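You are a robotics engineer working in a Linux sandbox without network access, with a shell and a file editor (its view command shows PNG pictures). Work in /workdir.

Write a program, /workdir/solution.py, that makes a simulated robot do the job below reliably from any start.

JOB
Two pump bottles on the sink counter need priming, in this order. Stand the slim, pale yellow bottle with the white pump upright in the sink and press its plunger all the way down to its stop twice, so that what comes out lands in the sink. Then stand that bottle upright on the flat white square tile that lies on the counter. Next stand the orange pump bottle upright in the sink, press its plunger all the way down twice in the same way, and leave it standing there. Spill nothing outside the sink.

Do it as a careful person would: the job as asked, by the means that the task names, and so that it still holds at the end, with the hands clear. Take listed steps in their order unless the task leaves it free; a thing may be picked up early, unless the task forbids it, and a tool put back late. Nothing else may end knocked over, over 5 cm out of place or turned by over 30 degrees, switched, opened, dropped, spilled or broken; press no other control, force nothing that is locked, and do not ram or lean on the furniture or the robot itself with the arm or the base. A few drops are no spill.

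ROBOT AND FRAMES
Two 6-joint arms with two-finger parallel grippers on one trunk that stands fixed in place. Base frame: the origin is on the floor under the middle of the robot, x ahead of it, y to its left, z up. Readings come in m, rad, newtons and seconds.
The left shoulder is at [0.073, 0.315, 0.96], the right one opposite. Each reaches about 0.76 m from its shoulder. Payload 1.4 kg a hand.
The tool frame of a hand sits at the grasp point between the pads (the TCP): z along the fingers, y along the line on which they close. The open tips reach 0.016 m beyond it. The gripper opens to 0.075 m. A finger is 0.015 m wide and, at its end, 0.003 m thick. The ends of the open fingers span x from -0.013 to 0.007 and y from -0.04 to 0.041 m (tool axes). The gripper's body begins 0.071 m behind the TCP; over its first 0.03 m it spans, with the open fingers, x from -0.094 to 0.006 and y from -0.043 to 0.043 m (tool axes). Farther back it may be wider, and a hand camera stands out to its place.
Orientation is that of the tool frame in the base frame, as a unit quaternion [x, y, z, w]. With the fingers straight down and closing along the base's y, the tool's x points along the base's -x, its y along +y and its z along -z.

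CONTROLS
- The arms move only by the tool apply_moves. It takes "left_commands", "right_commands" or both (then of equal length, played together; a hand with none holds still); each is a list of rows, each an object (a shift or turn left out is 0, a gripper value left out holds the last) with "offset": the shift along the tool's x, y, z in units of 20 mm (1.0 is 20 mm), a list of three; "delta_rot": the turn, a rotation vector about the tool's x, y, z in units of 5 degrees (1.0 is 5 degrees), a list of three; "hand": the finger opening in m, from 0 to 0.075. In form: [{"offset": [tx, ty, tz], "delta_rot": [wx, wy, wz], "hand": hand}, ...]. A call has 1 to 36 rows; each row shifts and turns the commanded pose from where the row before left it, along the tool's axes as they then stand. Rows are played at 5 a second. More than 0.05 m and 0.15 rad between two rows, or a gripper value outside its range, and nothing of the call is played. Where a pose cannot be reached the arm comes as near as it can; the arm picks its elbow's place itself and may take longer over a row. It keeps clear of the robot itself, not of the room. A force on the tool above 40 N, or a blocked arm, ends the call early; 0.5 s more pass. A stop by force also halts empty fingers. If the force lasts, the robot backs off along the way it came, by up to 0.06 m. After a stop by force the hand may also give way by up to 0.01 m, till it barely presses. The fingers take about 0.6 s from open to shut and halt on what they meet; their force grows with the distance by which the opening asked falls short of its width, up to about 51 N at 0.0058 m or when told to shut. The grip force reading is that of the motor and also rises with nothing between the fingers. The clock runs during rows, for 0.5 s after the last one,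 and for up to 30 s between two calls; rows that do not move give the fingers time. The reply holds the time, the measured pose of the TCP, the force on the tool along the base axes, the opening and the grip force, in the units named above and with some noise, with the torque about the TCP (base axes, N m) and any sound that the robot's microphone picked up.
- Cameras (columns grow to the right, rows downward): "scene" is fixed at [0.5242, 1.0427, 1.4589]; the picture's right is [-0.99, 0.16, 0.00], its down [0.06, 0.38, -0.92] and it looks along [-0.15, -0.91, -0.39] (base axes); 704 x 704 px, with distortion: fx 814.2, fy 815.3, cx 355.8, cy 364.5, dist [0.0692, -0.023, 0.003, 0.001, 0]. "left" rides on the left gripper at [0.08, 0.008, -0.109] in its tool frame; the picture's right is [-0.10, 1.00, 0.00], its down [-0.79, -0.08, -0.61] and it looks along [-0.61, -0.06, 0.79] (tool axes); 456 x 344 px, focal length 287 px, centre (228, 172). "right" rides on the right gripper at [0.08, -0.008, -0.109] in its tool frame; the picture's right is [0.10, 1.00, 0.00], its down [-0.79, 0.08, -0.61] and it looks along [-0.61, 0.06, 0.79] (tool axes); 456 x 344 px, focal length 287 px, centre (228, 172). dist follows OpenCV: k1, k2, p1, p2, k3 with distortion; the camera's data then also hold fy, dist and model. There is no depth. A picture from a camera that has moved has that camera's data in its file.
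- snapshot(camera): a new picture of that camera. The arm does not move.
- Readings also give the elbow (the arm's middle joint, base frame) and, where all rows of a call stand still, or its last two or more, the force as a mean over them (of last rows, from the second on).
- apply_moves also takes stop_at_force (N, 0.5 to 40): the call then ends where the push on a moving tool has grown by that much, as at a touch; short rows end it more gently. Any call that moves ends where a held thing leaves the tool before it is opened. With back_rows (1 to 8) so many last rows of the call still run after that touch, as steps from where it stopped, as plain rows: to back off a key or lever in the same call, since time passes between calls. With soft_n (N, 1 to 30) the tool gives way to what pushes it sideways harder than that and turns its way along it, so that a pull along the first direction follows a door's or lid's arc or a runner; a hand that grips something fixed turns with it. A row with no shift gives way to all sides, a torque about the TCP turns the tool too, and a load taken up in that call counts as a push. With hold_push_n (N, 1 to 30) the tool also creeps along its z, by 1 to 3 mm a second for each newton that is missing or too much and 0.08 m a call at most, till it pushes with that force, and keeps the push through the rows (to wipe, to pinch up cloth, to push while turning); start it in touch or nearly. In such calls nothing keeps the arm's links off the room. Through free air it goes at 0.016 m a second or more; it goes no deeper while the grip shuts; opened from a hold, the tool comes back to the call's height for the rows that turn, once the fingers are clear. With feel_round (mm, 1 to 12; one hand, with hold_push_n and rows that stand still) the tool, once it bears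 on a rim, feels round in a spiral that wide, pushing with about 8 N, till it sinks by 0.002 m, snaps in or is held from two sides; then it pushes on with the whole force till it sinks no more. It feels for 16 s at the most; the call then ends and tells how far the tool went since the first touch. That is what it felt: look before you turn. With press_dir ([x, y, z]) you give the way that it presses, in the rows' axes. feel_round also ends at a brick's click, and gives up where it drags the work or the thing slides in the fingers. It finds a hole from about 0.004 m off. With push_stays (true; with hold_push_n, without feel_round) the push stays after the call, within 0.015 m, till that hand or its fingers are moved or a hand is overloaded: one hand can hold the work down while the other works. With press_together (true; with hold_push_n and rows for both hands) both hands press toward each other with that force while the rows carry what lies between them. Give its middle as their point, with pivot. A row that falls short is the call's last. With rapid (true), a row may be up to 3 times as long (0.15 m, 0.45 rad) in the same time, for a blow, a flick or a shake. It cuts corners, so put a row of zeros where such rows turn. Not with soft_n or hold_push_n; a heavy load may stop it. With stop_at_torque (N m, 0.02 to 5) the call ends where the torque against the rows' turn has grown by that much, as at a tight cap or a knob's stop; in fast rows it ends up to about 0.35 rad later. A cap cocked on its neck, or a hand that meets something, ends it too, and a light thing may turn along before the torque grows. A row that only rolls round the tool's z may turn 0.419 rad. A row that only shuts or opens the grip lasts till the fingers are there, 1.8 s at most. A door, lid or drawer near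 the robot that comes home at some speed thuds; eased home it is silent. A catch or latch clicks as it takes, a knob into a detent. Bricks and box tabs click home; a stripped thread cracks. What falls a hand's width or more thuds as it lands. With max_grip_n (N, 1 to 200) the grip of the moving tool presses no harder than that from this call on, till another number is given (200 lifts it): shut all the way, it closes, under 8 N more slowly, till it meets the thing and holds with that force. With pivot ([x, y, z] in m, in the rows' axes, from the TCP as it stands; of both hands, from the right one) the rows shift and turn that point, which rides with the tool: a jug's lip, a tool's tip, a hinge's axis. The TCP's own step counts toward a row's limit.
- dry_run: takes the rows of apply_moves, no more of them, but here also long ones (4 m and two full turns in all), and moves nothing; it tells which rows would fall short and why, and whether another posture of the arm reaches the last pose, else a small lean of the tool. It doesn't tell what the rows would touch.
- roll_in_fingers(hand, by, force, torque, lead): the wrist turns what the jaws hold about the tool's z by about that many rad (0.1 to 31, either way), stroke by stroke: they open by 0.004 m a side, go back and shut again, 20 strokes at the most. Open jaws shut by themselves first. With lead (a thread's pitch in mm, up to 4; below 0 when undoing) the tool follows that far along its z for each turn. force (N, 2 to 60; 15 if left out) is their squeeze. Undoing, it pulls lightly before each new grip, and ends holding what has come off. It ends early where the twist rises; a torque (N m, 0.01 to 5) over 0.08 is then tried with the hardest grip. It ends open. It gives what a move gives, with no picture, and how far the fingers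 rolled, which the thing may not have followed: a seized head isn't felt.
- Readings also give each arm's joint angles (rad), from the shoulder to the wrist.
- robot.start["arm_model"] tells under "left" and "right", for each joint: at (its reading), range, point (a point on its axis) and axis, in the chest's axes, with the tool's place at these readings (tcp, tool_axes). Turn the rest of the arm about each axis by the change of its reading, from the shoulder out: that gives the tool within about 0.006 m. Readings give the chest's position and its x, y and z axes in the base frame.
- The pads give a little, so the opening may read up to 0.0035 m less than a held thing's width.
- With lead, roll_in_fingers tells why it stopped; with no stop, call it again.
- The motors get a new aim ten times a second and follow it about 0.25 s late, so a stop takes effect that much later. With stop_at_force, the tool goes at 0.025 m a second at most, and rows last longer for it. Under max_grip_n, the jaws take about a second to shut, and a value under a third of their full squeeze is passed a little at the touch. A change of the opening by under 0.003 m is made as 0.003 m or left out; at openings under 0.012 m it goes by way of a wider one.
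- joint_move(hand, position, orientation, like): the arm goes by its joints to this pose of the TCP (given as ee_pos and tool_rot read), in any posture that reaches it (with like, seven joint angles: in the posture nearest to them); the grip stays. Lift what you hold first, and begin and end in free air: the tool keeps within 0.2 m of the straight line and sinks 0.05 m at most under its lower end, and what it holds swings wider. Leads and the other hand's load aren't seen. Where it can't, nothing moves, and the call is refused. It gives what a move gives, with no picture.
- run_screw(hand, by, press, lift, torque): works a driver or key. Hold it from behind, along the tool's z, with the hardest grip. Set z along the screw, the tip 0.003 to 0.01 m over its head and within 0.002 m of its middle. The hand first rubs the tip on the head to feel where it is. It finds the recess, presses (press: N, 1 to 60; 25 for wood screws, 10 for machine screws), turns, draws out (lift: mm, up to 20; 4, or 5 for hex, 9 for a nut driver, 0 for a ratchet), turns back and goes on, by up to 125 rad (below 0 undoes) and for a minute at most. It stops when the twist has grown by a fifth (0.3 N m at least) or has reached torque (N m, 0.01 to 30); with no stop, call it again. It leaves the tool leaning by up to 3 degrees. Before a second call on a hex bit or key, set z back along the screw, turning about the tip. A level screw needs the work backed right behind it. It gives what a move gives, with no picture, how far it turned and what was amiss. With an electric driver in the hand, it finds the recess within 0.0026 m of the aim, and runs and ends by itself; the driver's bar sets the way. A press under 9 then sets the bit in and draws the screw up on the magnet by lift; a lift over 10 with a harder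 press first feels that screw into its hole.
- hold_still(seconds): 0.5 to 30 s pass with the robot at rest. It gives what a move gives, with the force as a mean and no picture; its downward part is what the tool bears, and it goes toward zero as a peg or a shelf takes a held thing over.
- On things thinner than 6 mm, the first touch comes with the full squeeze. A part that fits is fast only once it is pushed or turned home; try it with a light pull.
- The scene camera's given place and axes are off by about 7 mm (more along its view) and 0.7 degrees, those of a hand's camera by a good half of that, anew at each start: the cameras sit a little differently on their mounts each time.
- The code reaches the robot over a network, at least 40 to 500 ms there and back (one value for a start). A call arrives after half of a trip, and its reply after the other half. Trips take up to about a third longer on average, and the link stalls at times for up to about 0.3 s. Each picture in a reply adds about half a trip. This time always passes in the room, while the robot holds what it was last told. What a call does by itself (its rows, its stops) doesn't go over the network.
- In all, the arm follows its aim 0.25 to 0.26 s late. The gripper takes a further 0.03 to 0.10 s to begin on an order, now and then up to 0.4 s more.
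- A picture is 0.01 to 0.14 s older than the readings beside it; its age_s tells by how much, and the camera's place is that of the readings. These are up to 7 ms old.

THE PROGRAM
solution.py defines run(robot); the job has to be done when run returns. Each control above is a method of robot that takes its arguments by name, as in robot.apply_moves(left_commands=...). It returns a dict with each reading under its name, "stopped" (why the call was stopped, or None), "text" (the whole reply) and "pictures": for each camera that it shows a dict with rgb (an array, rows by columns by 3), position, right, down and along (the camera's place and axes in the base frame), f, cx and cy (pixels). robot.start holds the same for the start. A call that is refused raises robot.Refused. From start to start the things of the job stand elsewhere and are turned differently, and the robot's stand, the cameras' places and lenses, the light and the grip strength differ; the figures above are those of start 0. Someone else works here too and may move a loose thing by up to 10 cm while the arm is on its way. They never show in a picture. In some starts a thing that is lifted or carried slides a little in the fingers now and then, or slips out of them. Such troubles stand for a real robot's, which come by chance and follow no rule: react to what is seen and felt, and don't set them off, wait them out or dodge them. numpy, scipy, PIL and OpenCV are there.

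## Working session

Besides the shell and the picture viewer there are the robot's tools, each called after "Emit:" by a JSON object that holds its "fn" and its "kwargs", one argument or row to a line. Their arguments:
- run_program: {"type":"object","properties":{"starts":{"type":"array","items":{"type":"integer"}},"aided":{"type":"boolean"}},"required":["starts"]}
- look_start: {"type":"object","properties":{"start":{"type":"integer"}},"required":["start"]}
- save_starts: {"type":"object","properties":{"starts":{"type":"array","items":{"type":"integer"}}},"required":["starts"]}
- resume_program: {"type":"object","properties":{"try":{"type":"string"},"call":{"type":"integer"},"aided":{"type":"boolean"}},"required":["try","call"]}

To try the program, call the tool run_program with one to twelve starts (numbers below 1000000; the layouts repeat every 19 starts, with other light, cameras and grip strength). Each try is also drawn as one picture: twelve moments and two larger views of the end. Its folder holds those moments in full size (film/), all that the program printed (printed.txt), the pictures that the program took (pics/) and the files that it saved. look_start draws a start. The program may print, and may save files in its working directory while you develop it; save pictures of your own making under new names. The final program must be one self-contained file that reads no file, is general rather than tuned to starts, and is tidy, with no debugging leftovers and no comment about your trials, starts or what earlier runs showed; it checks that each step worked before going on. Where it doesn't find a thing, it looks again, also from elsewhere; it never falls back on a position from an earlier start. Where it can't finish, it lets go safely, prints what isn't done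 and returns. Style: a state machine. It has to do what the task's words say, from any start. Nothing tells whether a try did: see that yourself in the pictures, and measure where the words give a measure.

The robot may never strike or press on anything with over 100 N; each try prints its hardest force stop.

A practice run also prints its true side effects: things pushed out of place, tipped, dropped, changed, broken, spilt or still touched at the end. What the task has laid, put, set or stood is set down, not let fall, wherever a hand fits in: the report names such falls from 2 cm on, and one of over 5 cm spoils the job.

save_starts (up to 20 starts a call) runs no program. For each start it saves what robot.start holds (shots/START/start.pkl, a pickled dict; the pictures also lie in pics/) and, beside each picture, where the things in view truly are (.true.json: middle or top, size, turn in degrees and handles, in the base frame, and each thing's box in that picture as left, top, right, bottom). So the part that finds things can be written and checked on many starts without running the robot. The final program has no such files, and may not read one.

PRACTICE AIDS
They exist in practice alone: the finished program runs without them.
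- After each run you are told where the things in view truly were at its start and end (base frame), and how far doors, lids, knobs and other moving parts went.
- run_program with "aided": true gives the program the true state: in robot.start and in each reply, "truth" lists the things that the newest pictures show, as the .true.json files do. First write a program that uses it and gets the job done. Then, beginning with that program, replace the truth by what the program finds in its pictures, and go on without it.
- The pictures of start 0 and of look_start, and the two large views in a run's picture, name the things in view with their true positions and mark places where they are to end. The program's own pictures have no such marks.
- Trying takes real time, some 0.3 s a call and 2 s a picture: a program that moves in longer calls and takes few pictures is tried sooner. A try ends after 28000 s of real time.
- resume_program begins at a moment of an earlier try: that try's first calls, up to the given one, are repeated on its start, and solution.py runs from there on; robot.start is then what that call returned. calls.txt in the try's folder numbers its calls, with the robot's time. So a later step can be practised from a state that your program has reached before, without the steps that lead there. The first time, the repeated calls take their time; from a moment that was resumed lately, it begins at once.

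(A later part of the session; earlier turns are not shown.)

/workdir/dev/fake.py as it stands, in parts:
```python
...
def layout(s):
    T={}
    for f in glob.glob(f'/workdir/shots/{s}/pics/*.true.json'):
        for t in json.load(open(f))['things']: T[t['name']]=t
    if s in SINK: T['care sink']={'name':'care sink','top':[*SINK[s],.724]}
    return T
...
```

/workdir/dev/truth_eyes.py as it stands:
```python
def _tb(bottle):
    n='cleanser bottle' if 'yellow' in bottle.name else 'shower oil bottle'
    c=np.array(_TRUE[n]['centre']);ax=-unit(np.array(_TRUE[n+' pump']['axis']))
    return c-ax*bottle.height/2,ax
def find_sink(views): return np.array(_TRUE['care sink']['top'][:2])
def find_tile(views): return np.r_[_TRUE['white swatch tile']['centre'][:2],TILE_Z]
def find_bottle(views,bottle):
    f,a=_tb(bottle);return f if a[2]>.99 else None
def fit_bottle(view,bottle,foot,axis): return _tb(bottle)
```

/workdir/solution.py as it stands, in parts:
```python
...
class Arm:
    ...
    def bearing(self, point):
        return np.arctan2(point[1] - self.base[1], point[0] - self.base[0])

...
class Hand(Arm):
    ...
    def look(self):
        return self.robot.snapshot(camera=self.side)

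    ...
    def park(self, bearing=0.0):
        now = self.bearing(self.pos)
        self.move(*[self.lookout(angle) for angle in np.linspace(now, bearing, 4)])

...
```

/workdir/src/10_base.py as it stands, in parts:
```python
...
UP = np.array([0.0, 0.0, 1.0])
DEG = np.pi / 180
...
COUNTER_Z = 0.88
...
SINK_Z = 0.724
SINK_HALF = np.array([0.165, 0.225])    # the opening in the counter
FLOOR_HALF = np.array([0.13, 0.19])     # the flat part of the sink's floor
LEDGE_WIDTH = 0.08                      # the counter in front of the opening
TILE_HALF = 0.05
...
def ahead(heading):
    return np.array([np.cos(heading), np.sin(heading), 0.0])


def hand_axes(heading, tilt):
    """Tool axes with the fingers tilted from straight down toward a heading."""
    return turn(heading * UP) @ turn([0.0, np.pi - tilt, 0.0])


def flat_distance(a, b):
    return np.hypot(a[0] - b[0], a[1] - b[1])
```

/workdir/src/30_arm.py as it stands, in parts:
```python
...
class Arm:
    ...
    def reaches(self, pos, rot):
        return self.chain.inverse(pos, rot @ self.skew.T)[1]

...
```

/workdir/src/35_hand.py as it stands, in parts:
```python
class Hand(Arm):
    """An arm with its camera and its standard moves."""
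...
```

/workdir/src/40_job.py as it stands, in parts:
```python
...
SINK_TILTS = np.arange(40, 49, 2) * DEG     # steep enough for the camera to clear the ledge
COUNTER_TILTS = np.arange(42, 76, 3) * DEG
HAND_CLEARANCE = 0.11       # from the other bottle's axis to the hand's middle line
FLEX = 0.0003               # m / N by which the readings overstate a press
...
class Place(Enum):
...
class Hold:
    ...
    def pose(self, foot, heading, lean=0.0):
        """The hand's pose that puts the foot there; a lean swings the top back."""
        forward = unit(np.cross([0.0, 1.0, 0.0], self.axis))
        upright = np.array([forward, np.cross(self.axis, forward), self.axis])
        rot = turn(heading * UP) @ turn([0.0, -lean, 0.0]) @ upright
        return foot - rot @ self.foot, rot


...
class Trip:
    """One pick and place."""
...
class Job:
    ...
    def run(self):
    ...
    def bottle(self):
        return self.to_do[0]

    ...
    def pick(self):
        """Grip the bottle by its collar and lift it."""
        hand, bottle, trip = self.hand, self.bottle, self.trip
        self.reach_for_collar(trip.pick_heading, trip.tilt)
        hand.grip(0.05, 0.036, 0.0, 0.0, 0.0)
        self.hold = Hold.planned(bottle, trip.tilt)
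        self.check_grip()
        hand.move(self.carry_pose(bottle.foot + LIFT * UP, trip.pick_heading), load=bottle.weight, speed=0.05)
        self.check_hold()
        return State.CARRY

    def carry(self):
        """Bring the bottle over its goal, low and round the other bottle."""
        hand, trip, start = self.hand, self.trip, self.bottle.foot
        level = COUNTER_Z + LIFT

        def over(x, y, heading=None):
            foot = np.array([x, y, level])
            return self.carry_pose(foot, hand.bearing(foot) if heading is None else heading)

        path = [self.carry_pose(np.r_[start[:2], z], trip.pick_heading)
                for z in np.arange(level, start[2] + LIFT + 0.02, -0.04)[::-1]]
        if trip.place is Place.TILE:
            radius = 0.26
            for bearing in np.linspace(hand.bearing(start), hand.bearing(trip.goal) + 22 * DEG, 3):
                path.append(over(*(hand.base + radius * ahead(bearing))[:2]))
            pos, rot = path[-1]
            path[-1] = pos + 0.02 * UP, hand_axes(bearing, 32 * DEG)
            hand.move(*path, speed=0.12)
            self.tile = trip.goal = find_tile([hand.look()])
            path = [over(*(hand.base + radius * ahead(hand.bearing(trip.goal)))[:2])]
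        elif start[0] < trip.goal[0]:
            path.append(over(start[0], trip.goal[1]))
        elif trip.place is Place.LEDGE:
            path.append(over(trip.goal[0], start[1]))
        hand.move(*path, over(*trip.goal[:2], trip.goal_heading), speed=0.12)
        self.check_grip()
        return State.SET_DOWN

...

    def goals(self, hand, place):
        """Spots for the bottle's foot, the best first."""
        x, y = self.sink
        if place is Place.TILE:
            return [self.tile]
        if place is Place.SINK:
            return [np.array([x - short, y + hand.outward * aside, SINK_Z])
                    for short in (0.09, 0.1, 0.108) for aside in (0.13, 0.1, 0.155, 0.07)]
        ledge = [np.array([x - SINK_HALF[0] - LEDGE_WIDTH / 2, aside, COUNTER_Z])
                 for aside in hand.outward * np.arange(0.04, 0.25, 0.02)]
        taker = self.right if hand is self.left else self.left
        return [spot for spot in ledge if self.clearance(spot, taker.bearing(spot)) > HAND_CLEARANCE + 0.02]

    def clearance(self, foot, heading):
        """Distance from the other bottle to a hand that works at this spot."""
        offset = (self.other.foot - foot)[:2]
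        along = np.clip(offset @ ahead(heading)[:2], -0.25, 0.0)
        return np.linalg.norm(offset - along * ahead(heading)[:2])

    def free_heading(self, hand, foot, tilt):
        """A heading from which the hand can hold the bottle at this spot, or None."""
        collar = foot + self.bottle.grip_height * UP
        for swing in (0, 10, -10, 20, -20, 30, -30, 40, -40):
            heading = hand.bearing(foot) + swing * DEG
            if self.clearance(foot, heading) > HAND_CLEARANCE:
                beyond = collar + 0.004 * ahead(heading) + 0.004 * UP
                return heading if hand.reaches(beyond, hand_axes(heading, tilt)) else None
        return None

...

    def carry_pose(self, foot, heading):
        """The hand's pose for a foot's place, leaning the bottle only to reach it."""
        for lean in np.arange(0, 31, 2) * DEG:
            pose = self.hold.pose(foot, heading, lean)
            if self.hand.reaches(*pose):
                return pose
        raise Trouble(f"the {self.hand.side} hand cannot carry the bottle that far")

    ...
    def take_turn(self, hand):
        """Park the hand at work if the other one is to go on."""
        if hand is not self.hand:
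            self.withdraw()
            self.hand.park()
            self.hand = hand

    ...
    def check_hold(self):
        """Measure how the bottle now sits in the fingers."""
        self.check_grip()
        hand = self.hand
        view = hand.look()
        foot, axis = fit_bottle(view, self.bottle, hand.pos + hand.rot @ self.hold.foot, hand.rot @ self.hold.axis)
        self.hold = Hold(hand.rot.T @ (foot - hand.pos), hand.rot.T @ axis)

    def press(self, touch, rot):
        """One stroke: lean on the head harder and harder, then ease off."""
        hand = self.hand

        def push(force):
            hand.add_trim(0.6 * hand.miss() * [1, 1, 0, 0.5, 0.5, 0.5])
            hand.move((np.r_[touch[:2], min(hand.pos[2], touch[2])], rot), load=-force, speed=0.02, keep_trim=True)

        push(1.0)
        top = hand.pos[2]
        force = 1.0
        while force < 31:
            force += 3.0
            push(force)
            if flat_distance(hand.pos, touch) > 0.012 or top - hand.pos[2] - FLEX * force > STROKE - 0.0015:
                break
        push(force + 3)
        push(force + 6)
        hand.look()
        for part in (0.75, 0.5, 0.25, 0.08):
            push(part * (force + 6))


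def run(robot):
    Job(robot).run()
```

```bash
cd /workdir && python dev/vw.py runs/007_start2 b 0:16 && cat shots/2/pics/*scene*.true.json | head -c 5000
```

```text
{"time_s": 0.0, "things": [{"name": "cleanser bottle", "centre": [0.539, 0.266, 0.966], "size": [0.037, 0.037, 0.173], "yaw": -23.0, "tilt": 0, "foot_top_z": [0.88, 1.053], "box": [312, 289, 332, 377]}, {"name": "care sink", "top": [0.745, -0.11, 0.724], "size": [0.38, 0.26], "yaw": -90.0}, {"name": "cleanser bottle pump", "centre": [0.538, 0.264, 1.079], "handles": [[0.539, 0.266, 1.085]], "moves": "slides", "axis": [0.0, 0.0, -1.0], "now": -0.0, "shut_open": [0.0, 0.013], "box": [315, 273, 328, 292]}, {"name": "white swatch tile", "centre": [0.555, -0.472, 0.884], "size": [0.1, 0.1, 0.008], "yaw": -2.0, "tilt": 0, "foot_top_z": [0.88, 0.888], "box": [438, 584, 570, 670]}, {"name": "shower oil bottle", "centre": [0.529, -0.271, 0.969], "size": [0.052, 0.052, 0.178], "yaw": 146.0, "tilt": 0, "foot_top_z": [0.88, 1.058], "box": [389, 390, 436, 534]}, {"name": "shower oil bottle pump", "centre": [0.53, -0.269, 1.084], "handles": [[0.529, -0.271, 1.09]], "moves": "slides", "axis": [0.0, 0.0, -1.0], "now": -0.0, "shut_open": [0.0, 0.013], "box": [405, 365, 425, 395]}, {"name": "nail brush", "centre": [0.61, 0.36, 0.893], "size": [0.085, 0.034, 0.026], "yaw": -75.0, "tilt": 0, "foot_top_z": [0.88, 0.906], "box": [332, 341, 362, 365]}, {"name": "soap drawer", "centre": [0.658, 0.385, 0.747], "handles": [[0.468, 0.385, 0.788]], "moves": "slides", "axis": [-1.0, 0.0, 0.0], "now": 0.0, "shut_open": [0.0, 0.366], "box": [275, 351, 318, 489]}, {"name": "thermometer stand", "centre": [0.69, 0.44, 0.925], "size": [0.048, 0.048, 0.09], "yaw": -90.0, "tilt": 0, "foot_top_z": [0.88, 0.97], "box": [360, 301, 382, 346]},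 {"name": "measuring beaker", "centre": [0.71, -0.38, 0.935], "size": [0.084, 0.08, 0.11], "yaw": -90.0, "tilt": 0, "foot_top_z": [0.88, 0.99], "box": [553, 452, 636, 570]}, {"name": "bath thermometer key", "centre": [0.678, 0.44, 1.027], "handles": [[0.675, 0.44, 1.027]], "moves": "slides", "axis": [1.0, 0.0, 0.0], "now": -0.0, "shut_open": [0.0, 0.003], "box": [364, 277, 368, 283]}, {"name": "bath thermometer", "centre": [0.69, 0.44, 0.98], "size": [0.036, 0.018, 0.19], "yaw": -90.0, "tilt": 0, "foot_top_z": [0.885, 1.075], "box": [366, 256, 377, 305]}, {"name": "wax pot", "centre": [0.62, 0.62, 0.925], "size": [0.106, 0.101, 0.09], "yaw": -90.0, "tilt": 0, "foot_top_z": [0.88, 0.97], "box": [300, 283, 344, 329]}]}
```

View /workdir/v/a.png

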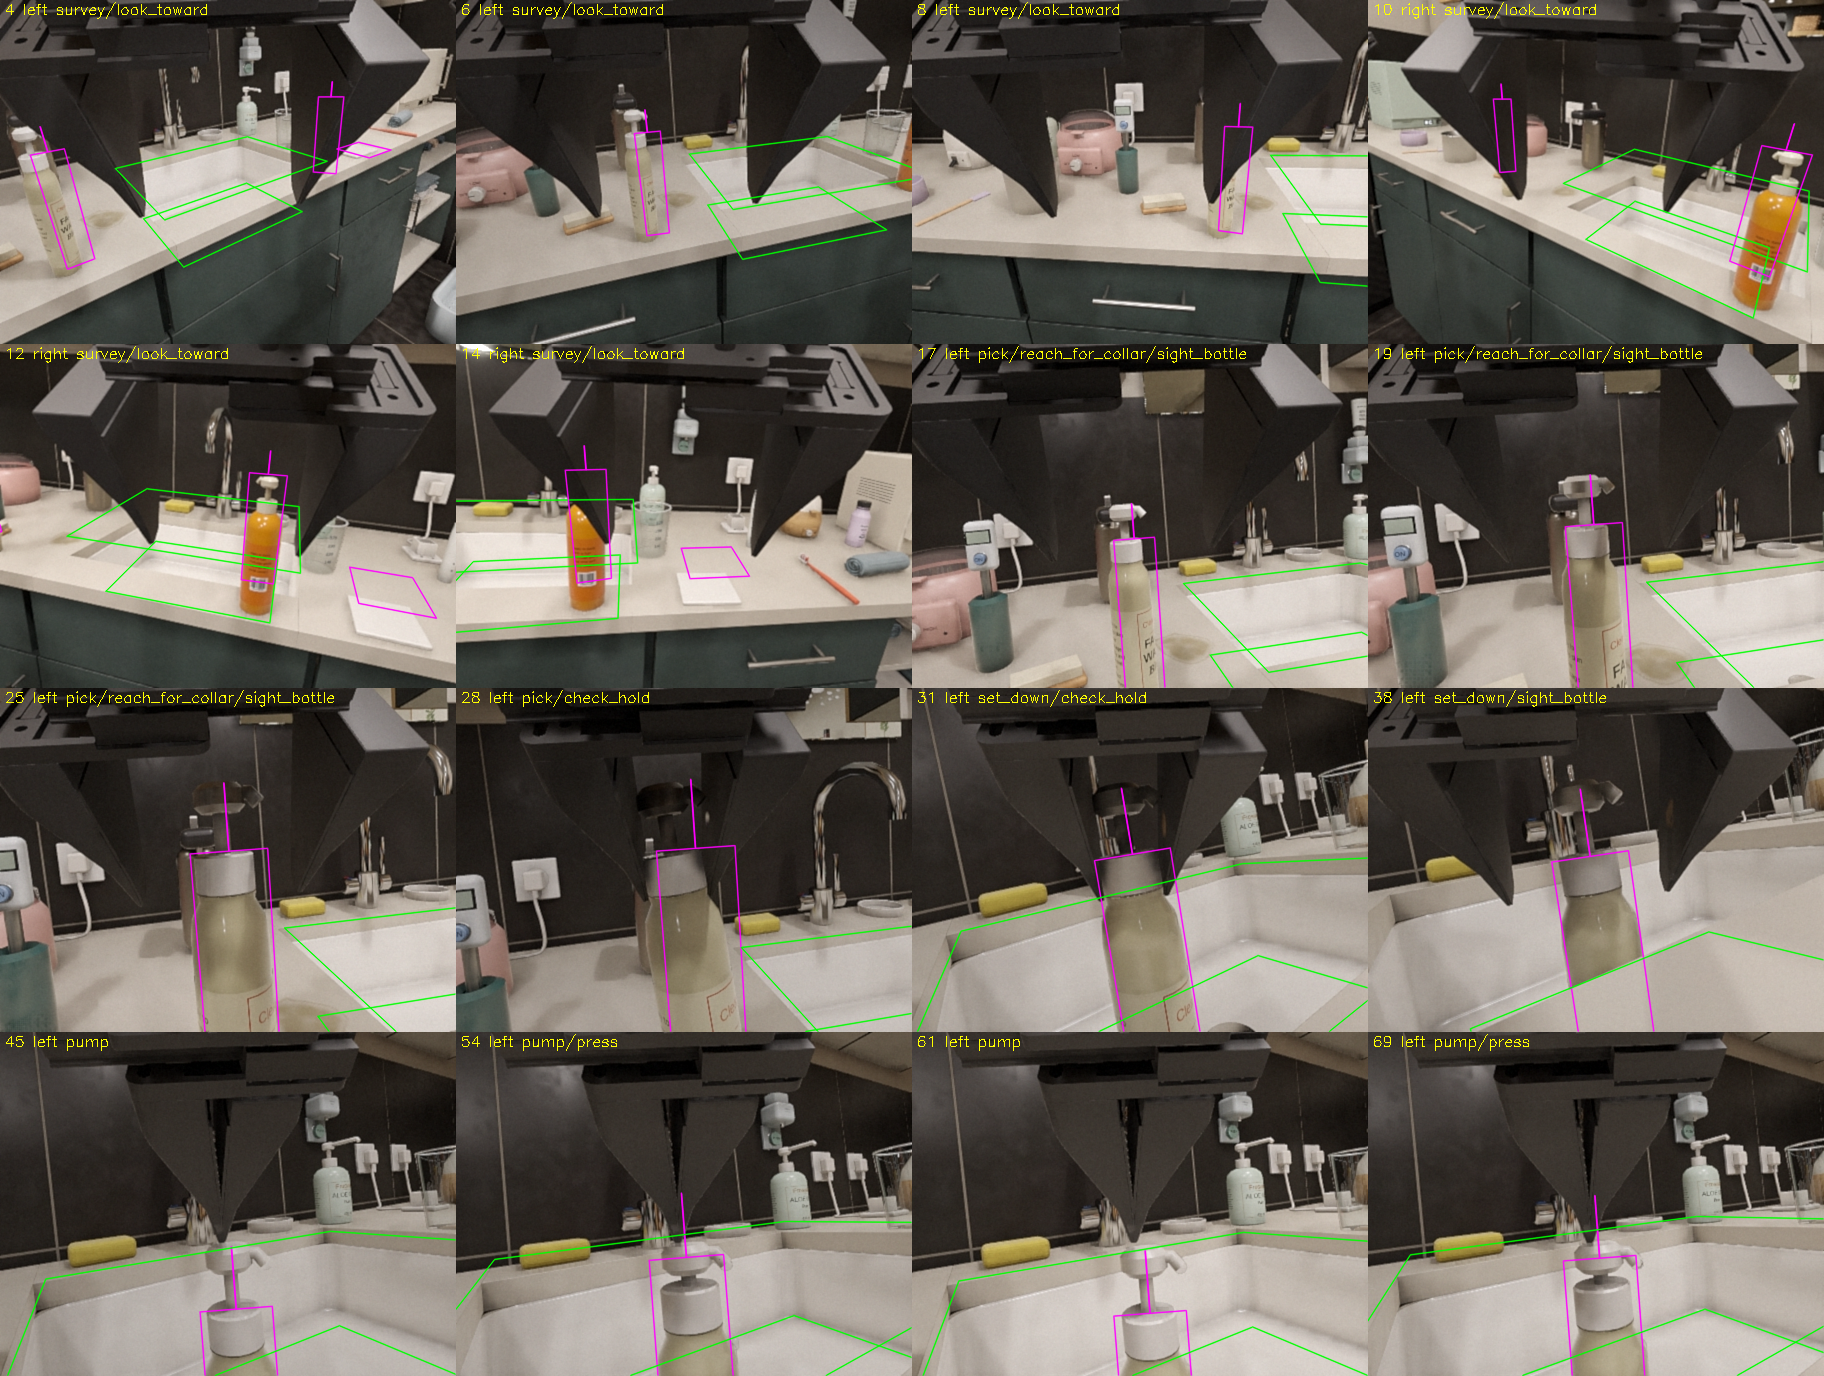

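View /workdir/runs/007_start2/film.png

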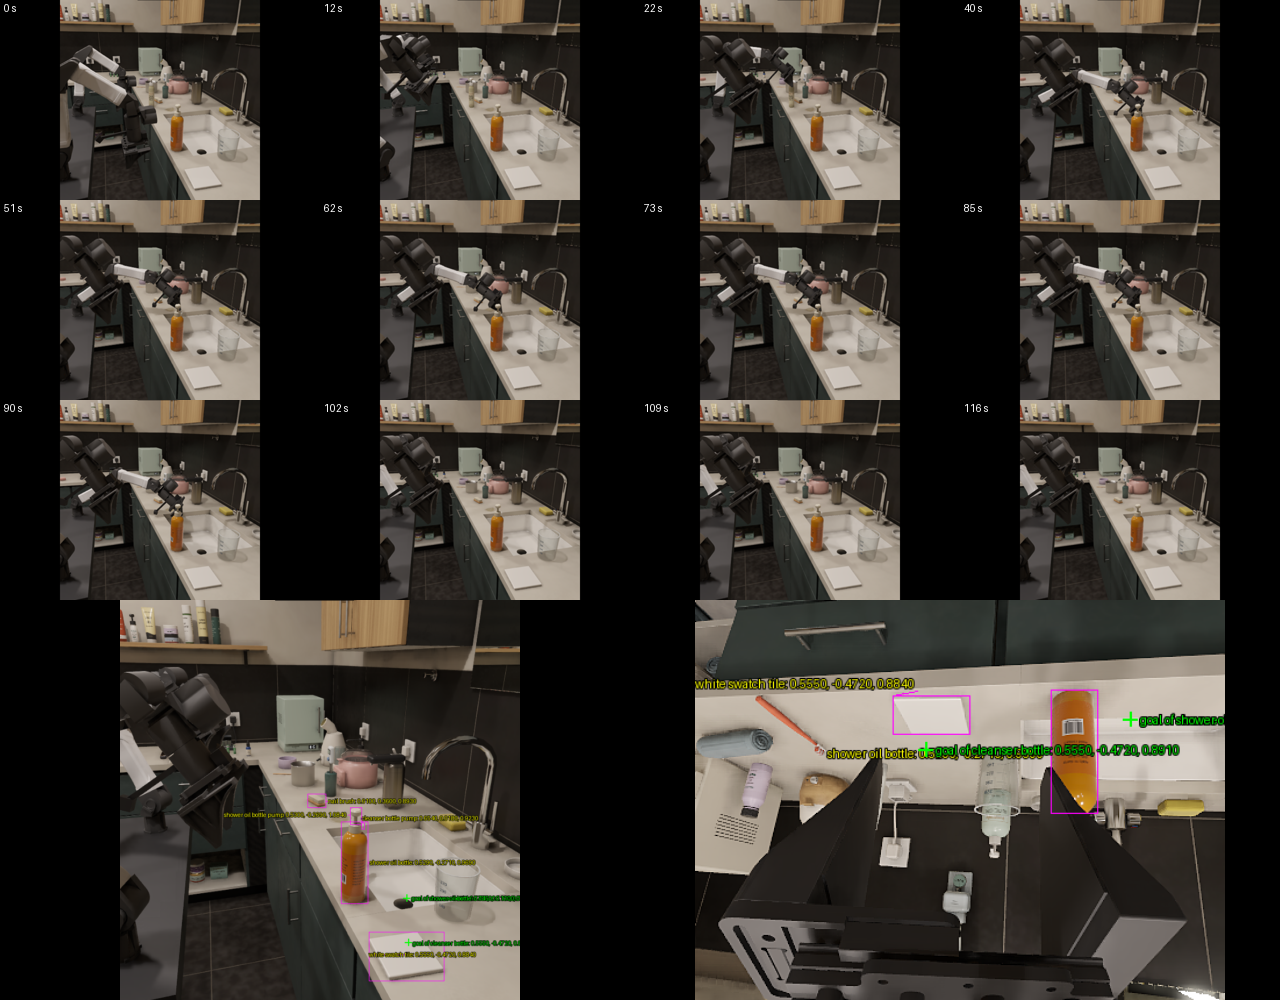

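```bash
cd /workdir && python dev/fake.py; cat > /tmp/r.py <<'E'
import sys,pickle,numpy as np
sys.path.insert(0,'/workdir');sys.path.insert(0,'/workdir/dev');import solution as S
from fake import layout
class R:pass
r=R();r.start=pickle.load(open('/workdir/shots/0/start.pkl','rb'));h=S.Hand(r,'left');print(h.base)
for z in (.891,.93,.96,1.047,1.085):
  o=[]
  for t in (30,35,40,44,48,52,56,60,70,80):
    lo,hi=.45,.9
    for k in range(10):
        m=(lo+hi)/2
        if h.reaches(h.base+[m,0,z],S.hand_axes(0,t*S.DEG)): lo=m
        else: hi=m
    o.append(f'{t}:{lo:.3f}')
  print(z,*o)
for s in range(19):
    T=layout(s);print(s,'sink',T['care sink']['top'][:2],'Y',T['cleanser bottle']['centre'][:2],T['cleanser bottle']['yaw'],'O',T['shower oil bottle']['centre'][:2],T['shower oil bottle']['yaw'],'tile',T['white swatch tile']['centre'][:2],T['white swatch tile']['yaw'])
E
python /tmp/r.py
```

```text
0: l>SINK[0.605 0.27 ] t40 d0,0 | l>LEDGE[0.49 0.16] t40 d0,0 | r>TILE[ 0.492 -0.261] t57 d0,0 | r>SINK[0.605 0.01 ] t42 d0,0 |  0.1
1: l>SINK[0.555 0.07 ] t40 d0,0 | r>TILE[ 0.456 -0.373] t40 d0,0 | r>SINK[ 0.555 -0.19 ] t40 d0,0 |  0.0
2: l>SINK[0.655 0.02 ] t48 d0,0 | l>LEDGE[0.54 0.04] t48 d0,0 | r>TILE[ 0.555 -0.472] t48 d0,0 | r>SINK[ 0.655 -0.24 ] t40 d0,0 |  0.2
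3: l>SINK[0.555 0.12 ] t40 d0,0 | r>TILE[ 0.497 -0.415] t46 d0,0 | r>SINK[ 0.555 -0.14 ] t40 d0,0 |  0.0
4: l>SINK[0.555 0.12 ] t40 d0,0 | r>TILE[ 0.45  -0.443] t46 d0,0 | r>SINK[ 0.555 -0.14 ] t40 d0,0 |  0.0
5: l>SINK[0.605 0.12 ] t46 d0,0 | l>LEDGE[0.49 0.04] t40 d0,0 | r>TILE[ 0.583 -0.47 ] t42 d0,0 | r>SINK[ 0.605 -0.14 ] t40 d0,0 |  0.1
6: l>SINK[0.555 0.12 ] t40 d0,0 | r>TILE[ 0.456 -0.313] t46 d0,0 | r>SINK[ 0.555 -0.14 ] t40 d0,0 |  0.0
7: l>SINK[0.555 0.07 ] t40 d0,0 | r>TILE[ 0.489 -0.459] t40 d0,0 | r>SINK[ 0.555 -0.19 ] t40 d0,0 |  0.0
8: l>SINK[0.555 0.12 ] t40 d0,0 | r>TILE[ 0.452 -0.391] t46 d0,0 | r>SINK[ 0.555 -0.14 ] t40 d0,0 |  0.0
9: l>SINK[0.555 0.12 ] t40 d0,0 | r>TILE[ 0.51  -0.453] t46 d0,0 | r>SINK[ 0.555 -0.14 ] t40 d0,0 |  0.0
10: l>SINK[0.605 0.12 ] t40 d0,0 | l>LEDGE[0.49 0.04] t40 d0,0 | r>TILE[ 0.489 -0.307] t42 d0,0 | r>SINK[ 0.605 -0.14 ] t40 d0,0 |  0.1
11: l>SINK[0.555 0.12 ] t40 d0,0 | r>TILE[ 0.442 -0.312] t48 d-20,0 | r>SINK[ 0.555 -0.14 ] t40 d0,0 |  0.0
12: l>SINK[0.605 0.17 ] t40 d0,0 | l>LEDGE[0.49 0.04] t40 d0,0 | r>TILE[ 0.557 -0.348] t42 d0,0 | r>SINK[ 0.605 -0.09 ] t40 d0,0 |  0.1
13: l>SINK[0.605 0.17 ] t48 d0,0 | l>LEDGE[0.49 0.04] t40 d0,0 | r>TILE[ 0.535 -0.408] t42 d0,0 | r>SINK[ 0.605 -0.09 ] t40 d0,0 |  0.1
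14: l>SINK[0.605 0.27 ] t40 d0,0 | l>LEDGE[0.49 0.1 ] t40 d0,0 | r>TILE[ 0.497 -0.322] t48 d0,0 | r>SINK[0.605 0.01 ] t42 d0,0 |  0.1
15: l>SINK[0.555 0.17 ] t40 d0,0 | l>LEDGE[0.44 0.12] t40 d0,0 | r>TILE[ 0.46  -0.288] t45 d0,0 | r>SINK[ 0.555 -0.09 ] t40 d0,0 |  0.1
16: l>SINK[0.555 0.07 ] t40 d0,0 | r>TILE[ 0.491 -0.496] t40 d0,0 | r>SINK[ 0.555 -0.19 ] t40 d0,0 |  0.0
17: l>SINK[0.555 0.12 ] t40 d0,0 | r>TILE[ 0.54  -0.437] t46 d0,0 | r>SINK[ 0.555 -0.14 ] t40 d0,0 |  0.0
18: l>SINK[0.605 0.12 ] t40 d0,0 | l>LEDGE[0.49 0.04] t40 d0,0 | r>TILE[ 0.49  -0.462] t42 d0,0 | r>SINK[ 0.605 -0.14 ] t40 d0,0 |  0.1
[0.06   0.2999 0.    ]
0.891 30:0.586 35:0.608 40:0.630 44:0.647 48:0.664 52:0.679 56:0.694 60:0.708 70:0.738 80:0.758
0.93 30:0.571 35:0.594 40:0.617 44:0.635 48:0.652 52:0.669 56:0.685 60:0.700 70:0.732 80:0.756
0.96 30:0.557 35:0.581 40:0.604 44:0.623 48:0.641 52:0.658 56:0.675 60:0.691 70:0.726 80:0.752
1.047 30:0.501 35:0.527 40:0.554 44:0.574 48:0.595 52:0.615 56:0.635 60:0.653 70:0.695 80:0.729
1.085 30:0.468 35:0.495 40:0.523 44:0.545 48:0.567 52:0.589 56:0.610 60:0.630 70:0.676 80:0.714
0 sink [0.695, 0.14] Y [0.459, 0.51] -68.0 O [0.49, -0.043] 42.0 tile [0.492, -0.261] -127.0
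1 sink [0.645, -0.06] Y [0.491, 0.2] -15.0 O [0.42, -0.17] -89.0 tile [0.456, -0.373] 102.0
2 sink [0.745, -0.11] Y [0.539, 0.266] -23.0 O [0.529, -0.271] 146.0 tile [0.555, -0.472] -2.0
3 sink [0.645, -0.01] Y [0.422, 0.201] -40.0 O [0.477, -0.285] -17.0 tile [0.497, -0.415] -115.0
4 sink [0.645, -0.01] Y [0.428, 0.225] -141.0 O [0.427, -0.269] -139.0 tile [0.45, -0.443] 162.0
5 sink [0.695, -0.01] Y [0.636, 0.273] -72.0 O [0.484, -0.157] 60.0 tile [0.583, -0.47] 26.0
6 sink [0.645, -0.01] Y [0.506, 0.357] 18.0 O [0.452, -0.132] 128.0 tile [0.456, -0.313] -163.0
7 sink [0.645, -0.06] Y [0.55, 0.295] 4.0 O [0.443, -0.277] 67.0 tile [0.489, -0.459] -8.0
8 sink [0.645, -0.01] Y [0.451, 0.228] -152.0 O [0.453, -0.152] -34.0 tile [0.452, -0.391] -32.0
9 sink [0.645, -0.01] Y [0.549, 0.276] 141.0 O [0.428, -0.161] 46.0 tile [0.51, -0.453] -95.0
10 sink [0.695, -0.01] Y [0.49, 0.306] 99.0 O [0.485, -0.181] -135.0 tile [0.489, -0.307] 94.0
11 sink [0.645, -0.01] Y [0.597, 0.368] -134.0 O [0.411, -0.081] -97.0 tile [0.442, -0.312] -97.0
12 sink [0.695, 0.04] Y [0.471, 0.457] 23.0 O [0.55, -0.212] -3.0 tile [0.557, -0.348] -174.0
13 sink [0.695, 0.04] Y [0.646, 0.312] -145.0 O [0.466, -0.238] -84.0 tile [0.535, -0.408] -10.0
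14 sink [0.695, 0.14] Y [0.515, 0.312] -180.0 O [0.486, -0.083] -67.0 tile [0.497, -0.322] 67.0
15 sink [0.645, 0.04] Y [0.444, 0.497] -114.0 O [0.443, -0.082] -32.0 tile [0.46, -0.288] 168.0
16 sink [0.645, -0.06] Y [0.465, 0.186] -91.0 O [0.421, -0.215] 40.0 tile [0.491, -0.496] -128.0
17 sink [0.645, -0.01] Y [0.447, 0.132] 95.0 O [0.442, -0.176] -108.0 tile [0.54, -0.437] 13.0
18 sink [0.695, -0.01] Y [0.596, 0.349] 163.0 O [0.483, -0.143] 163.0 tile [0.49, -0.462] -9.0
```

```bash
cd /workdir && python dev/lg.py 007_start2 '' 15 80 | cut -c1-190
```

```text
15 17.4 l h_for_collar/park/move p[260 286 1099] e[0 0 -1] r[-0.1 0.1 -0.3] L0.0 w75.0 | foot[539 266 880] ax[-0 -0] col-tcp[279 -20 -52] pump-0.0
16 19.4 l /reach_for_collar/move p[418 275 1080] e[-2 0 3] r[-0.0 0.0 -0.2] L0.0 w75.0 | foot[539 266 880] ax[-0 -0] col-tcp[122 -9 -33] pump-0.0
18 20.8 l /reach_for_collar/move p[490 270 1060] e[-4 1 -1] r[-0.1 0.6 -0.0] L0.0 w75.0 | foot[539 266 880] ax[-0 -0] col-tcp[49 -4 -14] pump-0.0
20 22.5 l /reach_for_collar/move p[534 267 1045] e[-5 1 -1] r[-0.1 0.6 -0.0] L0.0 w75.0 | foot[539 266 880] ax[-0 -0] col-tcp[5 -1 1] pump-0.0
21 23.2 l each_for_collar/settle p[541 267 1048] e[2 1 1] r[-0.2 -0.4 -0.2] L0.0 w75.0 | foot[539 266 880] ax[-0 -0] col-tcp[-2 -1 -1] pump-0.0
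22 24.0 l each_for_collar/settle p[541 266 1048] e[2 0 2] r[-0.1 -0.4 -0.0] L0.0 w75.0 | foot[539 266 880] ax[-0 -0] col-tcp[-2 -0 -2] pump-0.0
23 24.8 l each_for_collar/settle p[540 266 1048] e[1 0 1] r[0.0 -0.5 0.2] L0.0 w75.0 | foot[539 266 880] ax[-0 -0] col-tcp[-1 -0 -1] pump-0.0
24 25.5 l each_for_collar/settle p[538 266 1046] e[-1 0 -0] r[-0.1 0.5 -0.1] L0.0 w75.0 | foot[539 266 880] ax[-0 -0] col-tcp[1 -0 0] pump-0.0
26 27.7 l pick/grip p[538 265 1046] e[-1 -1 -0] r[0.2 0.2 -0.0] L0.0 w29.0 | foot[535 252 882] ax[1 5] col-tcp[0 2 2] pump1.3
27 29.3 l pick/move p[538 266 1080] e[-1 0 -1] r[-0.0 -0.1 -0.2] L1.7 w29.0 | foot[536 253 914] ax[1 5] col-tcp[-0 2 1] pump1.3
29 33.0 l carry/move p[620 34 1084] e[-4 1 6] r[-0.0 -0.3 -0.2] L1.7 w29.0 | foot[651 20 919] ax[-10 5] col-tcp[1 -0 -1] pump1.3
30 35.4 l set_down/move p[647 22 931] e[-2 1 6] r[0.1 -0.4 0.1] L1.7 w29.0 | foot[654 23 764] ax[-2 -0] col-tcp[1 2 -1] pump1.3
32 36.9 l set_down/move p[652 18 910] e[-1 -0 6] r[-0.2 -0.3 0.3] L1.7 w29.0 | foot[655 20 742] ax[-1 -0] col-tcp[1 2 -0] pump1.3
33 37.8 l set_down/settle p[655 18 906] e[1 -1 2] r[0.1 -0.4 0.1] L1.7 w29.0 | foot[657 20 737] ax[-0 -0] col-tcp[2 2 -1] pump1.3
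34 39.6 l set_down/move p[655 18 892] e[1 -0 0] r[0.2 -0.0 -0.2] L0.0 w29.0 | foot[656 19 724] ax[-0 1] col-tcp[1 3 -0] pump1.3
35 40.3 l set_down/move p[654 18 891] e[0 -1 1] r[0.2 -0.0 -0.2] L-0.7 w29.0 | foot[656 19 724] ax[-0 1] col-tcp[2 3 1] pump1.3
36 41.1 l set_down/move p[654 18 891] e[0 -0 0] r[0.2 -0.0 -0.2] L0.0 w29.0 | foot[656 19 724] ax[-0 1] col-tcp[2 2 0] pump1.3
37 45.9 l set_down/release/grip p[654 17 892] e[0 -1 1] r[0.2 -0.2 -0.2] L0.0 w75.0 | foot[656 19 724] ax[-0 -0] col-tcp[2 2 -1] pump-0.0
39 47.8 l pump/move p[647 23 944] e[0 -0 -14] r[-0.4 1.0 0.4] L0.0 w75.0 | foot[656 19 724] ax[-0 -0] col-tcp[9 -4 -54] pump-0.0
40 48.6 l pump/settle p[647 23 957] e[-0 0 -1] r[0.1 0.2 0.1] L0.0 w75.0 | foot[656 19 724] ax[-0 -0] col-tcp[9 -4 -67] pump-0.0
41 50.1 l pump/grip p[647 24 958] e[-0 1 0] r[0.3 0.1 -0.1] L0.0 w0.0 | foot[656 19 724] ax[-0 -0] col-tcp[9 -5 -68] pump-0.0
42 51.3 l pump/move p[647 24 951] e[-0 1 2] r[0.3 0.2 -0.1] L0.0 w0.0 | foot[656 19 724] ax[-0 -0] col-tcp[9 -5 -61] pump-0.0
43 52.1 l pump/settle p[648 24 951] e[1 1 2] r[-0.2 -0.1 -0.1] L0.0 w0.0 | foot[656 19 724] ax[-0 -0] col-tcp[8 -5 -61] pump-0.0
44 52.9 l pump/settle p[647 24 948] e[0 0 -1] r[-0.0 0.1 -0.1] L0.0 w0.0 | foot[656 19 724] ax[-0 -0] col-tcp[9 -5 -57] pump-0.0
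46 54.1 l pump/press/push/move p[649 22 947] e[2 -1 5] r[-0.1 -1.1 -0.0] L-1.0 w0.0 | foot[656 19 724] ax[-0 -0] col-tcp[7 -3 -57] pump-0.0 Fz2.2
47 55.4 l pump/press/push/move p[646 22 944] e[-2 -1 2] r[0.1 0.0 -0.1] L-4.0 w0.0 | foot[656 19 724] ax[-0 -0] col-tcp[10 -3 -54] pump1.4 Fz2.5
48 56.5 l pump/press/push/move p[642 25 942] e[-5 2 -1] r[-0.0 1.5 -0.2] L-7.0 w0.0 | foot[656 19 724] ax[-0 -0] col-tcp[14 -6 -51] pump2.8 Fz3.7
49 57.7 l pump/press/push/move p[644 24 938] e[-3 1 -4] r[0.1 1.5 -0.0] L-10.0 w0.0 | foot[656 19 724] ax[-0 -0] col-tcp[12 -6 -47] pump5.3 Fz9.5
50 58.9 l pump/press/push/move p[646 23 933] e[-1 0 -5] r[0.2 1.2 -0.0] L-13.0 w0.0 | foot[656 19 724] ax[-0 -0] col-tcp[10 -4 -42] pump8.0 Fz11.7
51 60.0 l pump/press/push/move p[649 22 928] e[2 -1 -5] r[0.2 0.3 -0.1] L-16.0 w0.0 | foot[656 19 724] ax[-0 -0] col-tcp[7 -3 -37] pump11.4 Fz13.4
52 61.2 l pump/press/push/move p[649 22 922] e[1 -1 -5] r[0.2 0.1 0.1] L-19.0 w0.0 | foot[656 19 724] ax[-0 -0] col-tcp[7 -3 -32] pump13.0 Fz17.4
53 62.4 l pump/press/push/move p[650 21 921] e[3 -2 -2] r[0.3 -1.1 0.2] L-22.0 w0.0 | foot[656 19 724] ax[-0 -0] col-tcp[6 -2 -30] pump13.0 Fz20.7
55 63.8 l pump/press/push/move p[652 21 926] e[4 -2 6] r[0.1 -1.6 0.1] L-16.5 w0.0 | foot[656 19 724] ax[-0 -0] col-tcp[4 -2 -36] pump12.0 Fz14.4
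56 65.2 l pump/press/push/move p[652 23 932] e[4 -0 6] r[-0.1 -1.9 -0.1] L-11.0 w0.0 | foot[656 19 724] ax[-0 -0] col-tcp[5 -4 -42] pump8.1 Fz10.4
57 66.5 l pump/press/push/move p[650 23 940] e[2 -0 8] r[0.0 -1.7 -0.0] L-5.5 w0.0 | foot[656 19 724] ax[-0 -0] col-tcp[7 -4 -50] pump3.9 Fz4.8
58 67.9 l pump/press/push/move p[646 25 946] e[-1 2 6] r[-0.1 -0.5 -0.1] L-1.8 w0.0 | foot[656 19 724] ax[-0 -0] col-tcp[10 -6 -56] pump0.1 Fz0.0
59 69.4 l pump/move p[649 25 964] e[1 2 6] r[-0.2 -0.7 -0.2] L0.0 w0.0 | foot[656 19 724] ax[-0 -0] col-tcp[7 -6 -74] pump-0.0
60 70.5 l pump/move p[648 24 950] e[0 1 1] r[-0.1 0.1 -0.0] L0.0 w0.0 | foot[656 19 724] ax[-0 -0] col-tcp[8 -5 -60] pump-0.0
62 72.0 l pump/press/push/move p[652 22 947] e[4 -1 5] r[-0.1 -1.2 -0.0] L-1.0 w0.0 | foot[656 19 724] ax[-0 -0] col-tcp[5 -3 -56] pump0.0 Fz3.7
63 73.2 l pump/press/push/move p[649 22 944] e[2 -1 1] r[-0.2 -0.6 -0.1] L-4.0 w0.0 | foot[656 19 724] ax[-0 -0] col-tcp[7 -3 -53] pump2.1 Fz5.7
64 74.3 l pump/press/push/move p[646 24 939] e[-1 1 -3] r[-0.0 0.4 0.0] L-7.0 w0.0 | foot[656 19 724] ax[-0 -0] col-tcp[10 -5 -49] pump4.6 Fz5.8
65 75.5 l pump/press/push/move p[644 24 935] e[-4 1 -4] r[-0.1 1.1 0.1] L-10.0 w0.0 | foot[656 19 724] ax[-0 -0] col-tcp[12 -5 -45] pump6.4 Fz6.9
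66 76.7 l pump/press/push/move p[645 24 931] e[-2 1 -4] r[-0.0 0.8 0.1] L-13.0 w0.0 | foot[656 19 724] ax[-0 -0] col-tcp[11 -5 -41] pump8.8 Fz11.1
67 77.8 l pump/press/push/move p[647 23 927] e[-0 -0 -4] r[0.0 0.4 0.1] L-16.0 w0.0 | foot[656 19 724] ax[-0 -0] col-tcp[9 -4 -37] pump11.8 Fz15.9
68 79.0 l pump/press/push/move p[647 23 922] e[0 -0 -5] r[0.1 0.5 -0.1] L-19.0 w0.0 | foot[656 19 724] ax[-0 -0] col-tcp[9 -4 -31] pump13.0 Fz17.6
70 80.4 l pump/press/push/move p[653 20 928] e[6 -3 6] r[0.0 -1.8 -0.0] L-14.2 w0.0 | foot[656 19 724] ax[-0 -0] col-tcp[3 -1 -37] pump10.8 Fz12.5
71 81.8 l pump/press/push/move p[652 22 934] e[4 -1 6] r[0.1 -2.0 0.1] L-9.5 w0.0 | foot[656 19 724] ax[-0 -0] col-tcp[4 -3 -44] pump7.1 Fz9.2
72 83.1 l pump/press/push/move p[650 22 941] e[3 -1 7] r[0.1 -1.8 -0.1] L-4.8 w0.0 | foot[656 19 724] ax[-0 -0] col-tcp[6 -3 -51] pump3.3 Fz4.9
73 84.5 l pump/press/push/move p[644 26 947] e[-3 3 5] r[0.0 0.2 -0.1] L-1.5 w0.0 | foot[656 19 724] ax[-0 -0] col-tcp[12 -7 -56] pump-0.0 Fz1.7
74 85.9 l pump/move p[648 24 959] e[1 1 1] r[0.0 -0.3 -0.1] L0.0 w0.0 | foot[656 19 724] ax[-0 -0] col-tcp[8 -5 -69] pump-0.0
75 87.8 l pump/grip p[648 24 960] e[1 1 1] r[-0.0 -0.2 -0.0] L0.0 w74.5 | foot[656 19 724] ax[-0 -0] col-tcp[8 -5 -69] pump-0.0
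76 89.6 l pump/move p[654 18 898] e[0 1 6] r[0.0 -0.3 -0.4] L0.0 w74.5 | foot[656 19 724] ax[-0 -0] col-tcp[2 1 -8] pump-0.0
80 91.4 l recover p[654 18 898] e[0 1 6] r[0.0 -0.3 -0.4] L0.0 w74.5 | foot[656 19 724] ax[-0 -0] col-tcp[2 1 -8] pump-0.0
```

```bash
cd /workdir && python - <<'E'
import re
p='src/40_job.py';s=open(p).read()
def sub(a,b):
    global s
    assert s.count(a)==1,(a,s.count(a));s=s.replace(a,b)
def between(a,b,new):
    global s
    i=s.index(a);j=s.index(b,i);s=s[:i]+new+s[j:]
between("    def goals(self","    def clearance",'''    def partner(self, hand):
        return self.right if hand is self.left else self.left

    def goals(self, hand, place):
        """Spots for the bottle's foot, the best first."""
        x, y = self.sink
        taker = self.partner(hand)
        if place is Place.TILE:
            return [self.tile]
        if place is Place.LEDGE:
            ledge = [np.array([x - SINK_HALF[0] - LEDGE_WIDTH / 2, aside, COUNTER_Z])
                     for aside in hand.outward * np.arange(0.04, 0.25, 0.02)]
            return [spot for spot in ledge if self.clearance(spot, taker.bearing(spot)) > HAND_CLEARANCE + 0.02]
        spots = [np.array([x - short, y + hand.outward * aside, SINK_Z])
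                 for short in (0.095, 0.105) for aside in np.r_[np.arange(0.13, -0.14, -0.02), 0.15]]
        spots = [spot for spot in spots if flat_distance(spot, self.sink + DRAIN) > self.bottle.radius + 0.035]
        hands = [hand]
        if self.bottle is self.yellow and hand.outward * self.tile[1] < 0:
            hands.append(taker)
        return sorted(spots, key=lambda spot: sum(self.steepest_tilt(each, spot) for each in hands))

    def steepest_tilt(self, hand, spot):
        fitting = (tilt for tilt in SINK_TILTS if self.free_heading(hand, spot, tilt, SPARE) is not None)
        return next(fitting, np.pi / 2)

''')
between("    def free_heading(self","    def carry_pose",'''    def free_heading(self, hand, foot, tilt, spare=0.002):
        """A heading from which the hand can hold the bottle at this spot, or None."""
        collar = foot + self.bottle.grip_height * UP
        for swing in (0, 10, -10, 20, -20, 30, -30, 40, -40):
            heading = hand.bearing(foot) + swing * DEG
            if self.clearance(foot, heading) > HAND_CLEARANCE + spare:
                beyond = collar + spare * ahead(heading) + 0.004 * UP
                return heading if hand.reaches(beyond, hand_axes(heading, tilt)) else None
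        return None

    def plan_trip(self, hand, place):
        foot = self.bottle.foot
        deep = place is Place.SINK or foot[2] < COUNTER_Z - 0.08
        picks = [(tilt, self.free_heading(hand, foot, tilt, spare))
                 for spare in (SPARE, 0.002) for tilt in (SINK_TILTS if deep else COUNTER_TILTS)]
        picks = [(tilt, heading) for tilt, heading in picks if heading is not None]
        for goal in self.goals(hand, place) if picks else []:
            for tilt, pick_heading in picks:
                goal_heading = self.free_heading(hand, goal, tilt, SPARE)
                if goal_heading is not None:
                    return Trip(place, tilt, pick_heading, goal, goal_heading)
        return None

''')
sub("HAND_CLEARANCE = 0.11 ","SPARE = 0.012               # reach and room to keep in hand at a goal\nHAND_CLEARANCE = 0.105")
between("        push(1.0)\n","def run(robot)",'''        for force in (1, 3, 6, 9, 12, 15, 19, 23, 27, 31):
            push(force)
            if force in (1, 19, 31):
                hand.look()
            if flat_distance(hand.pos, touch) > 0.012:
                break
        for part in (0.75, 0.5, 0.3, 0.15, 0.05):
            push(part * force)


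''')
sub('''            self.tile = trip.goal = find_tile([hand.look()])
''','''            self.tile = trip.goal = find_tile([hand.look(), self.partner(hand).look()])
''')
sub('''        self.check_hold()
        pos, rot = self.hold.pose(trip.goal, trip.goal_heading)
''','''        if trip.place is Place.TILE:
            self.partner(hand).look()
            hand.robot.snapshot(camera="scene")
        self.check_hold()
        pos, rot = self.hold.pose(trip.goal, trip.goal_heading)
''')
sub('''            self.hand.park()
            self.hand = hand''','''            self.hand.park(-self.hand.outward * 40 * DEG)
            self.hand = hand''')
open(p,'w').write(s)
p='src/10_base.py';s=open(p).read()
sub("LEDGE_WIDTH =","DRAIN = np.array([-0.05, 0.0])          # from the sink's middle\nLEDGE_WIDTH =")
open(p,'w').write(s)
p='dev/truth_eyes.py';s=open(p).read()
sub("def find_sink(views): return np.array(_TRUE['care sink']['top'][:2])","""def find_sink(views):
    if 'care sink' in _TRUE: return np.array(_TRUE['care sink']['top'][:2])
    return np.array(_TRUE['toothbrush']['centre'][:2])+[.165,.62]""")
open(p,'w').write(s)
E
cat > dev/mk.sh <<'E'
#!/bin/sh
# usage: mk.sh truth|dev|final
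cd /workdir
case $1 in
truth) cat src/*.py dev/harness.py dev/truth_eyes.py > solution.py;;
dev) cat src/*.py dev/harness.py > solution.py;;
final) cat src/*.py > solution.py;;
esac
python -c "import ast;ast.parse(open('solution.py').read())"
E
chmod +x dev/mk.sh; dev/mk.sh truth; python dev/fake.py; python - <<'E'
import sys;sys.path.insert(0,'/workdir/dev')
from fake import layout
for s in range(19):
    T=layout(s);print(s,[n for n in T if 'bottle' in n and 'pump' not in n or 'lotion' in n or 'tooth' in n])
E
```

```text
0: l>SINK[0.6  0.27] t40 d0,0 | l>LEDGE[0.49 0.14] t40 d0,0 | r>TILE[ 0.492 -0.261] t57 d0,0 | r>SINK[ 0.6  -0.01] t40 d0,0 |  1.2
1: l>SINK[0.55 0.07] t40 d0,0 | r>TILE[ 0.456 -0.373] t40 d-10,0 | r>SINK[ 0.55 -0.19] t40 d0,0 |  0.4
2: l>SINK[0.64 0.04] t46 d0,0 | l>LEDGE[0.54 0.04] t46 d0,0 | r>TILE[ 0.555 -0.472] t51 d0,0 | r>SINK[ 0.65 -0.24] t40 d0,0 |  2.1
3: l>SINK[0.55 0.06] t40 d0,0 | r>TILE[ 0.497 -0.415] t40 d0,0 | r>SINK[ 0.55 -0.14] t40 d0,0 |  0.3
4: l>SINK[0.55 0.06] t40 d0,0 | r>TILE[ 0.45  -0.443] t40 d0,0 | r>SINK[ 0.55 -0.14] t40 d0,0 |  0.4
5: l>SINK[ 0.59 -0.  ] t48 d0,0 | r>TILE[ 0.583 -0.47 ] t44 d-20,0 | r>SINK[ 0.6  -0.14] t40 d0,0 |  0.8
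6: l>SINK[0.55 0.06] t40 d0,0 | r>TILE[ 0.456 -0.313] t40 d-10,0 | r>SINK[ 0.55 -0.14] t40 d0,0 |  0.3
7: l>SINK[0.55 0.07] t40 d0,0 | r>TILE[ 0.489 -0.459] t40 d0,0 | r>SINK[ 0.55 -0.19] t40 d0,0 |  0.4
8: l>SINK[0.55 0.06] t40 d0,0 | r>TILE[ 0.452 -0.391] t40 d-10,0 | r>SINK[ 0.55 -0.14] t40 d0,0 |  0.3
9: l>SINK[0.55 0.06] t40 d0,0 | r>TILE[ 0.51  -0.453] t40 d-10,0 | r>SINK[ 0.55 -0.14] t40 d0,0 |  0.4
10: l>SINK[ 0.59 -0.  ] t40 d0,0 | r>TILE[ 0.489 -0.307] t40 d-10,0 | r>SINK[ 0.6  -0.14] t40 d0,0 |  0.8
11: l>SINK[ 0.55 -0.06] t42 d0,-20 | r>TILE[ 0.442 -0.312] t40 d40,0 | r>SINK[ 0.55 -0.14] t40 d0,0 |  0.5
12: l>SINK[0.59 0.01] t40 d0,0 | r>TILE[ 0.557 -0.348] t40 d0,0 | r>SINK[ 0.6  -0.09] t40 d0,0 |  0.9
13: l>SINK[0.59 0.01] t48 d0,0 | r>TILE[ 0.535 -0.408] t40 d0,0 | r>SINK[ 0.6  -0.09] t40 d0,0 |  0.9
14: l>SINK[0.6  0.27] t40 d0,0 | l>LEDGE[0.49 0.1 ] t40 d0,0 | r>TILE[ 0.497 -0.322] t51 d0,0 | r>SINK[ 0.6  -0.01] t40 d0,0 |  1.3
15: l>SINK[0.54 0.05] t40 d0,0 | r>TILE[ 0.46  -0.288] t40 d-30,0 | r>SINK[ 0.55 -0.09] t40 d0,0 |  0.5
16: l>SINK[0.55 0.07] t40 d0,0 | r>TILE[ 0.491 -0.496] t40 d0,0 | r>SINK[ 0.55 -0.19] t40 d0,0 |  0.4
17: l>SINK[0.55 0.06] t40 d0,0 | r>TILE[ 0.54  -0.437] t40 d0,0 | r>SINK[ 0.55 -0.14] t40 d0,0 |  0.3
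18: l>SINK[ 0.59 -0.  ] t40 d0,0 | r>TILE[ 0.49  -0.462] t40 d-20,0 | r>SINK[ 0.6  -0.14] t40 d0,0 |  0.7
0 ['cleanser bottle', 'shower oil bottle', 'toothbrush', 'white electric toothbrush', 'toothbrush charger']
1 ['cleanser bottle', 'shower oil bottle', 'toothbrush']
2 ['cleanser bottle', 'shower oil bottle']
3 ['cleanser bottle', 'shower oil bottle', 'toothbrush']
4 ['cleanser bottle', 'shower oil bottle', 'toothbrush', 'white electric toothbrush']
5 ['cleanser bottle', 'shower oil bottle', 'toothbrush', 'white electric toothbrush']
6 ['cleanser bottle', 'shower oil bottle']
7 ['cleanser bottle', 'shower oil bottle', 'toothbrush', 'white electric toothbrush']
8 ['cleanser bottle', 'shower oil bottle', 'toothbrush', 'white electric toothbrush']
9 ['cleanser bottle', 'shower oil bottle', 'toothbrush', 'white electric toothbrush']
10 ['cleanser bottle', 'shower oil bottle', 'toothbrush', 'white electric toothbrush']
11 ['cleanser bottle', 'shower oil bottle', 'toothbrush', 'white electric toothbrush']
12 ['cleanser bottle', 'shower oil bottle', 'toothbrush', 'white electric toothbrush']
13 ['cleanser bottle', 'shower oil bottle', 'toothbrush', 'white electric toothbrush']
14 ['cleanser bottle', 'shower oil bottle', 'toothbrush', 'white electric toothbrush', 'toothbrush charger']
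15 ['cleanser bottle', 'shower oil bottle', 'toothbrush', 'white electric toothbrush']
16 ['cleanser bottle', 'shower oil bottle', 'toothbrush']
17 ['cleanser bottle', 'shower oil bottle', 'toothbrush', 'white electric toothbrush']
18 ['cleanser bottle', 'shower oil bottle', 'white electric toothbrush key', 'white electric toothbrush']
```

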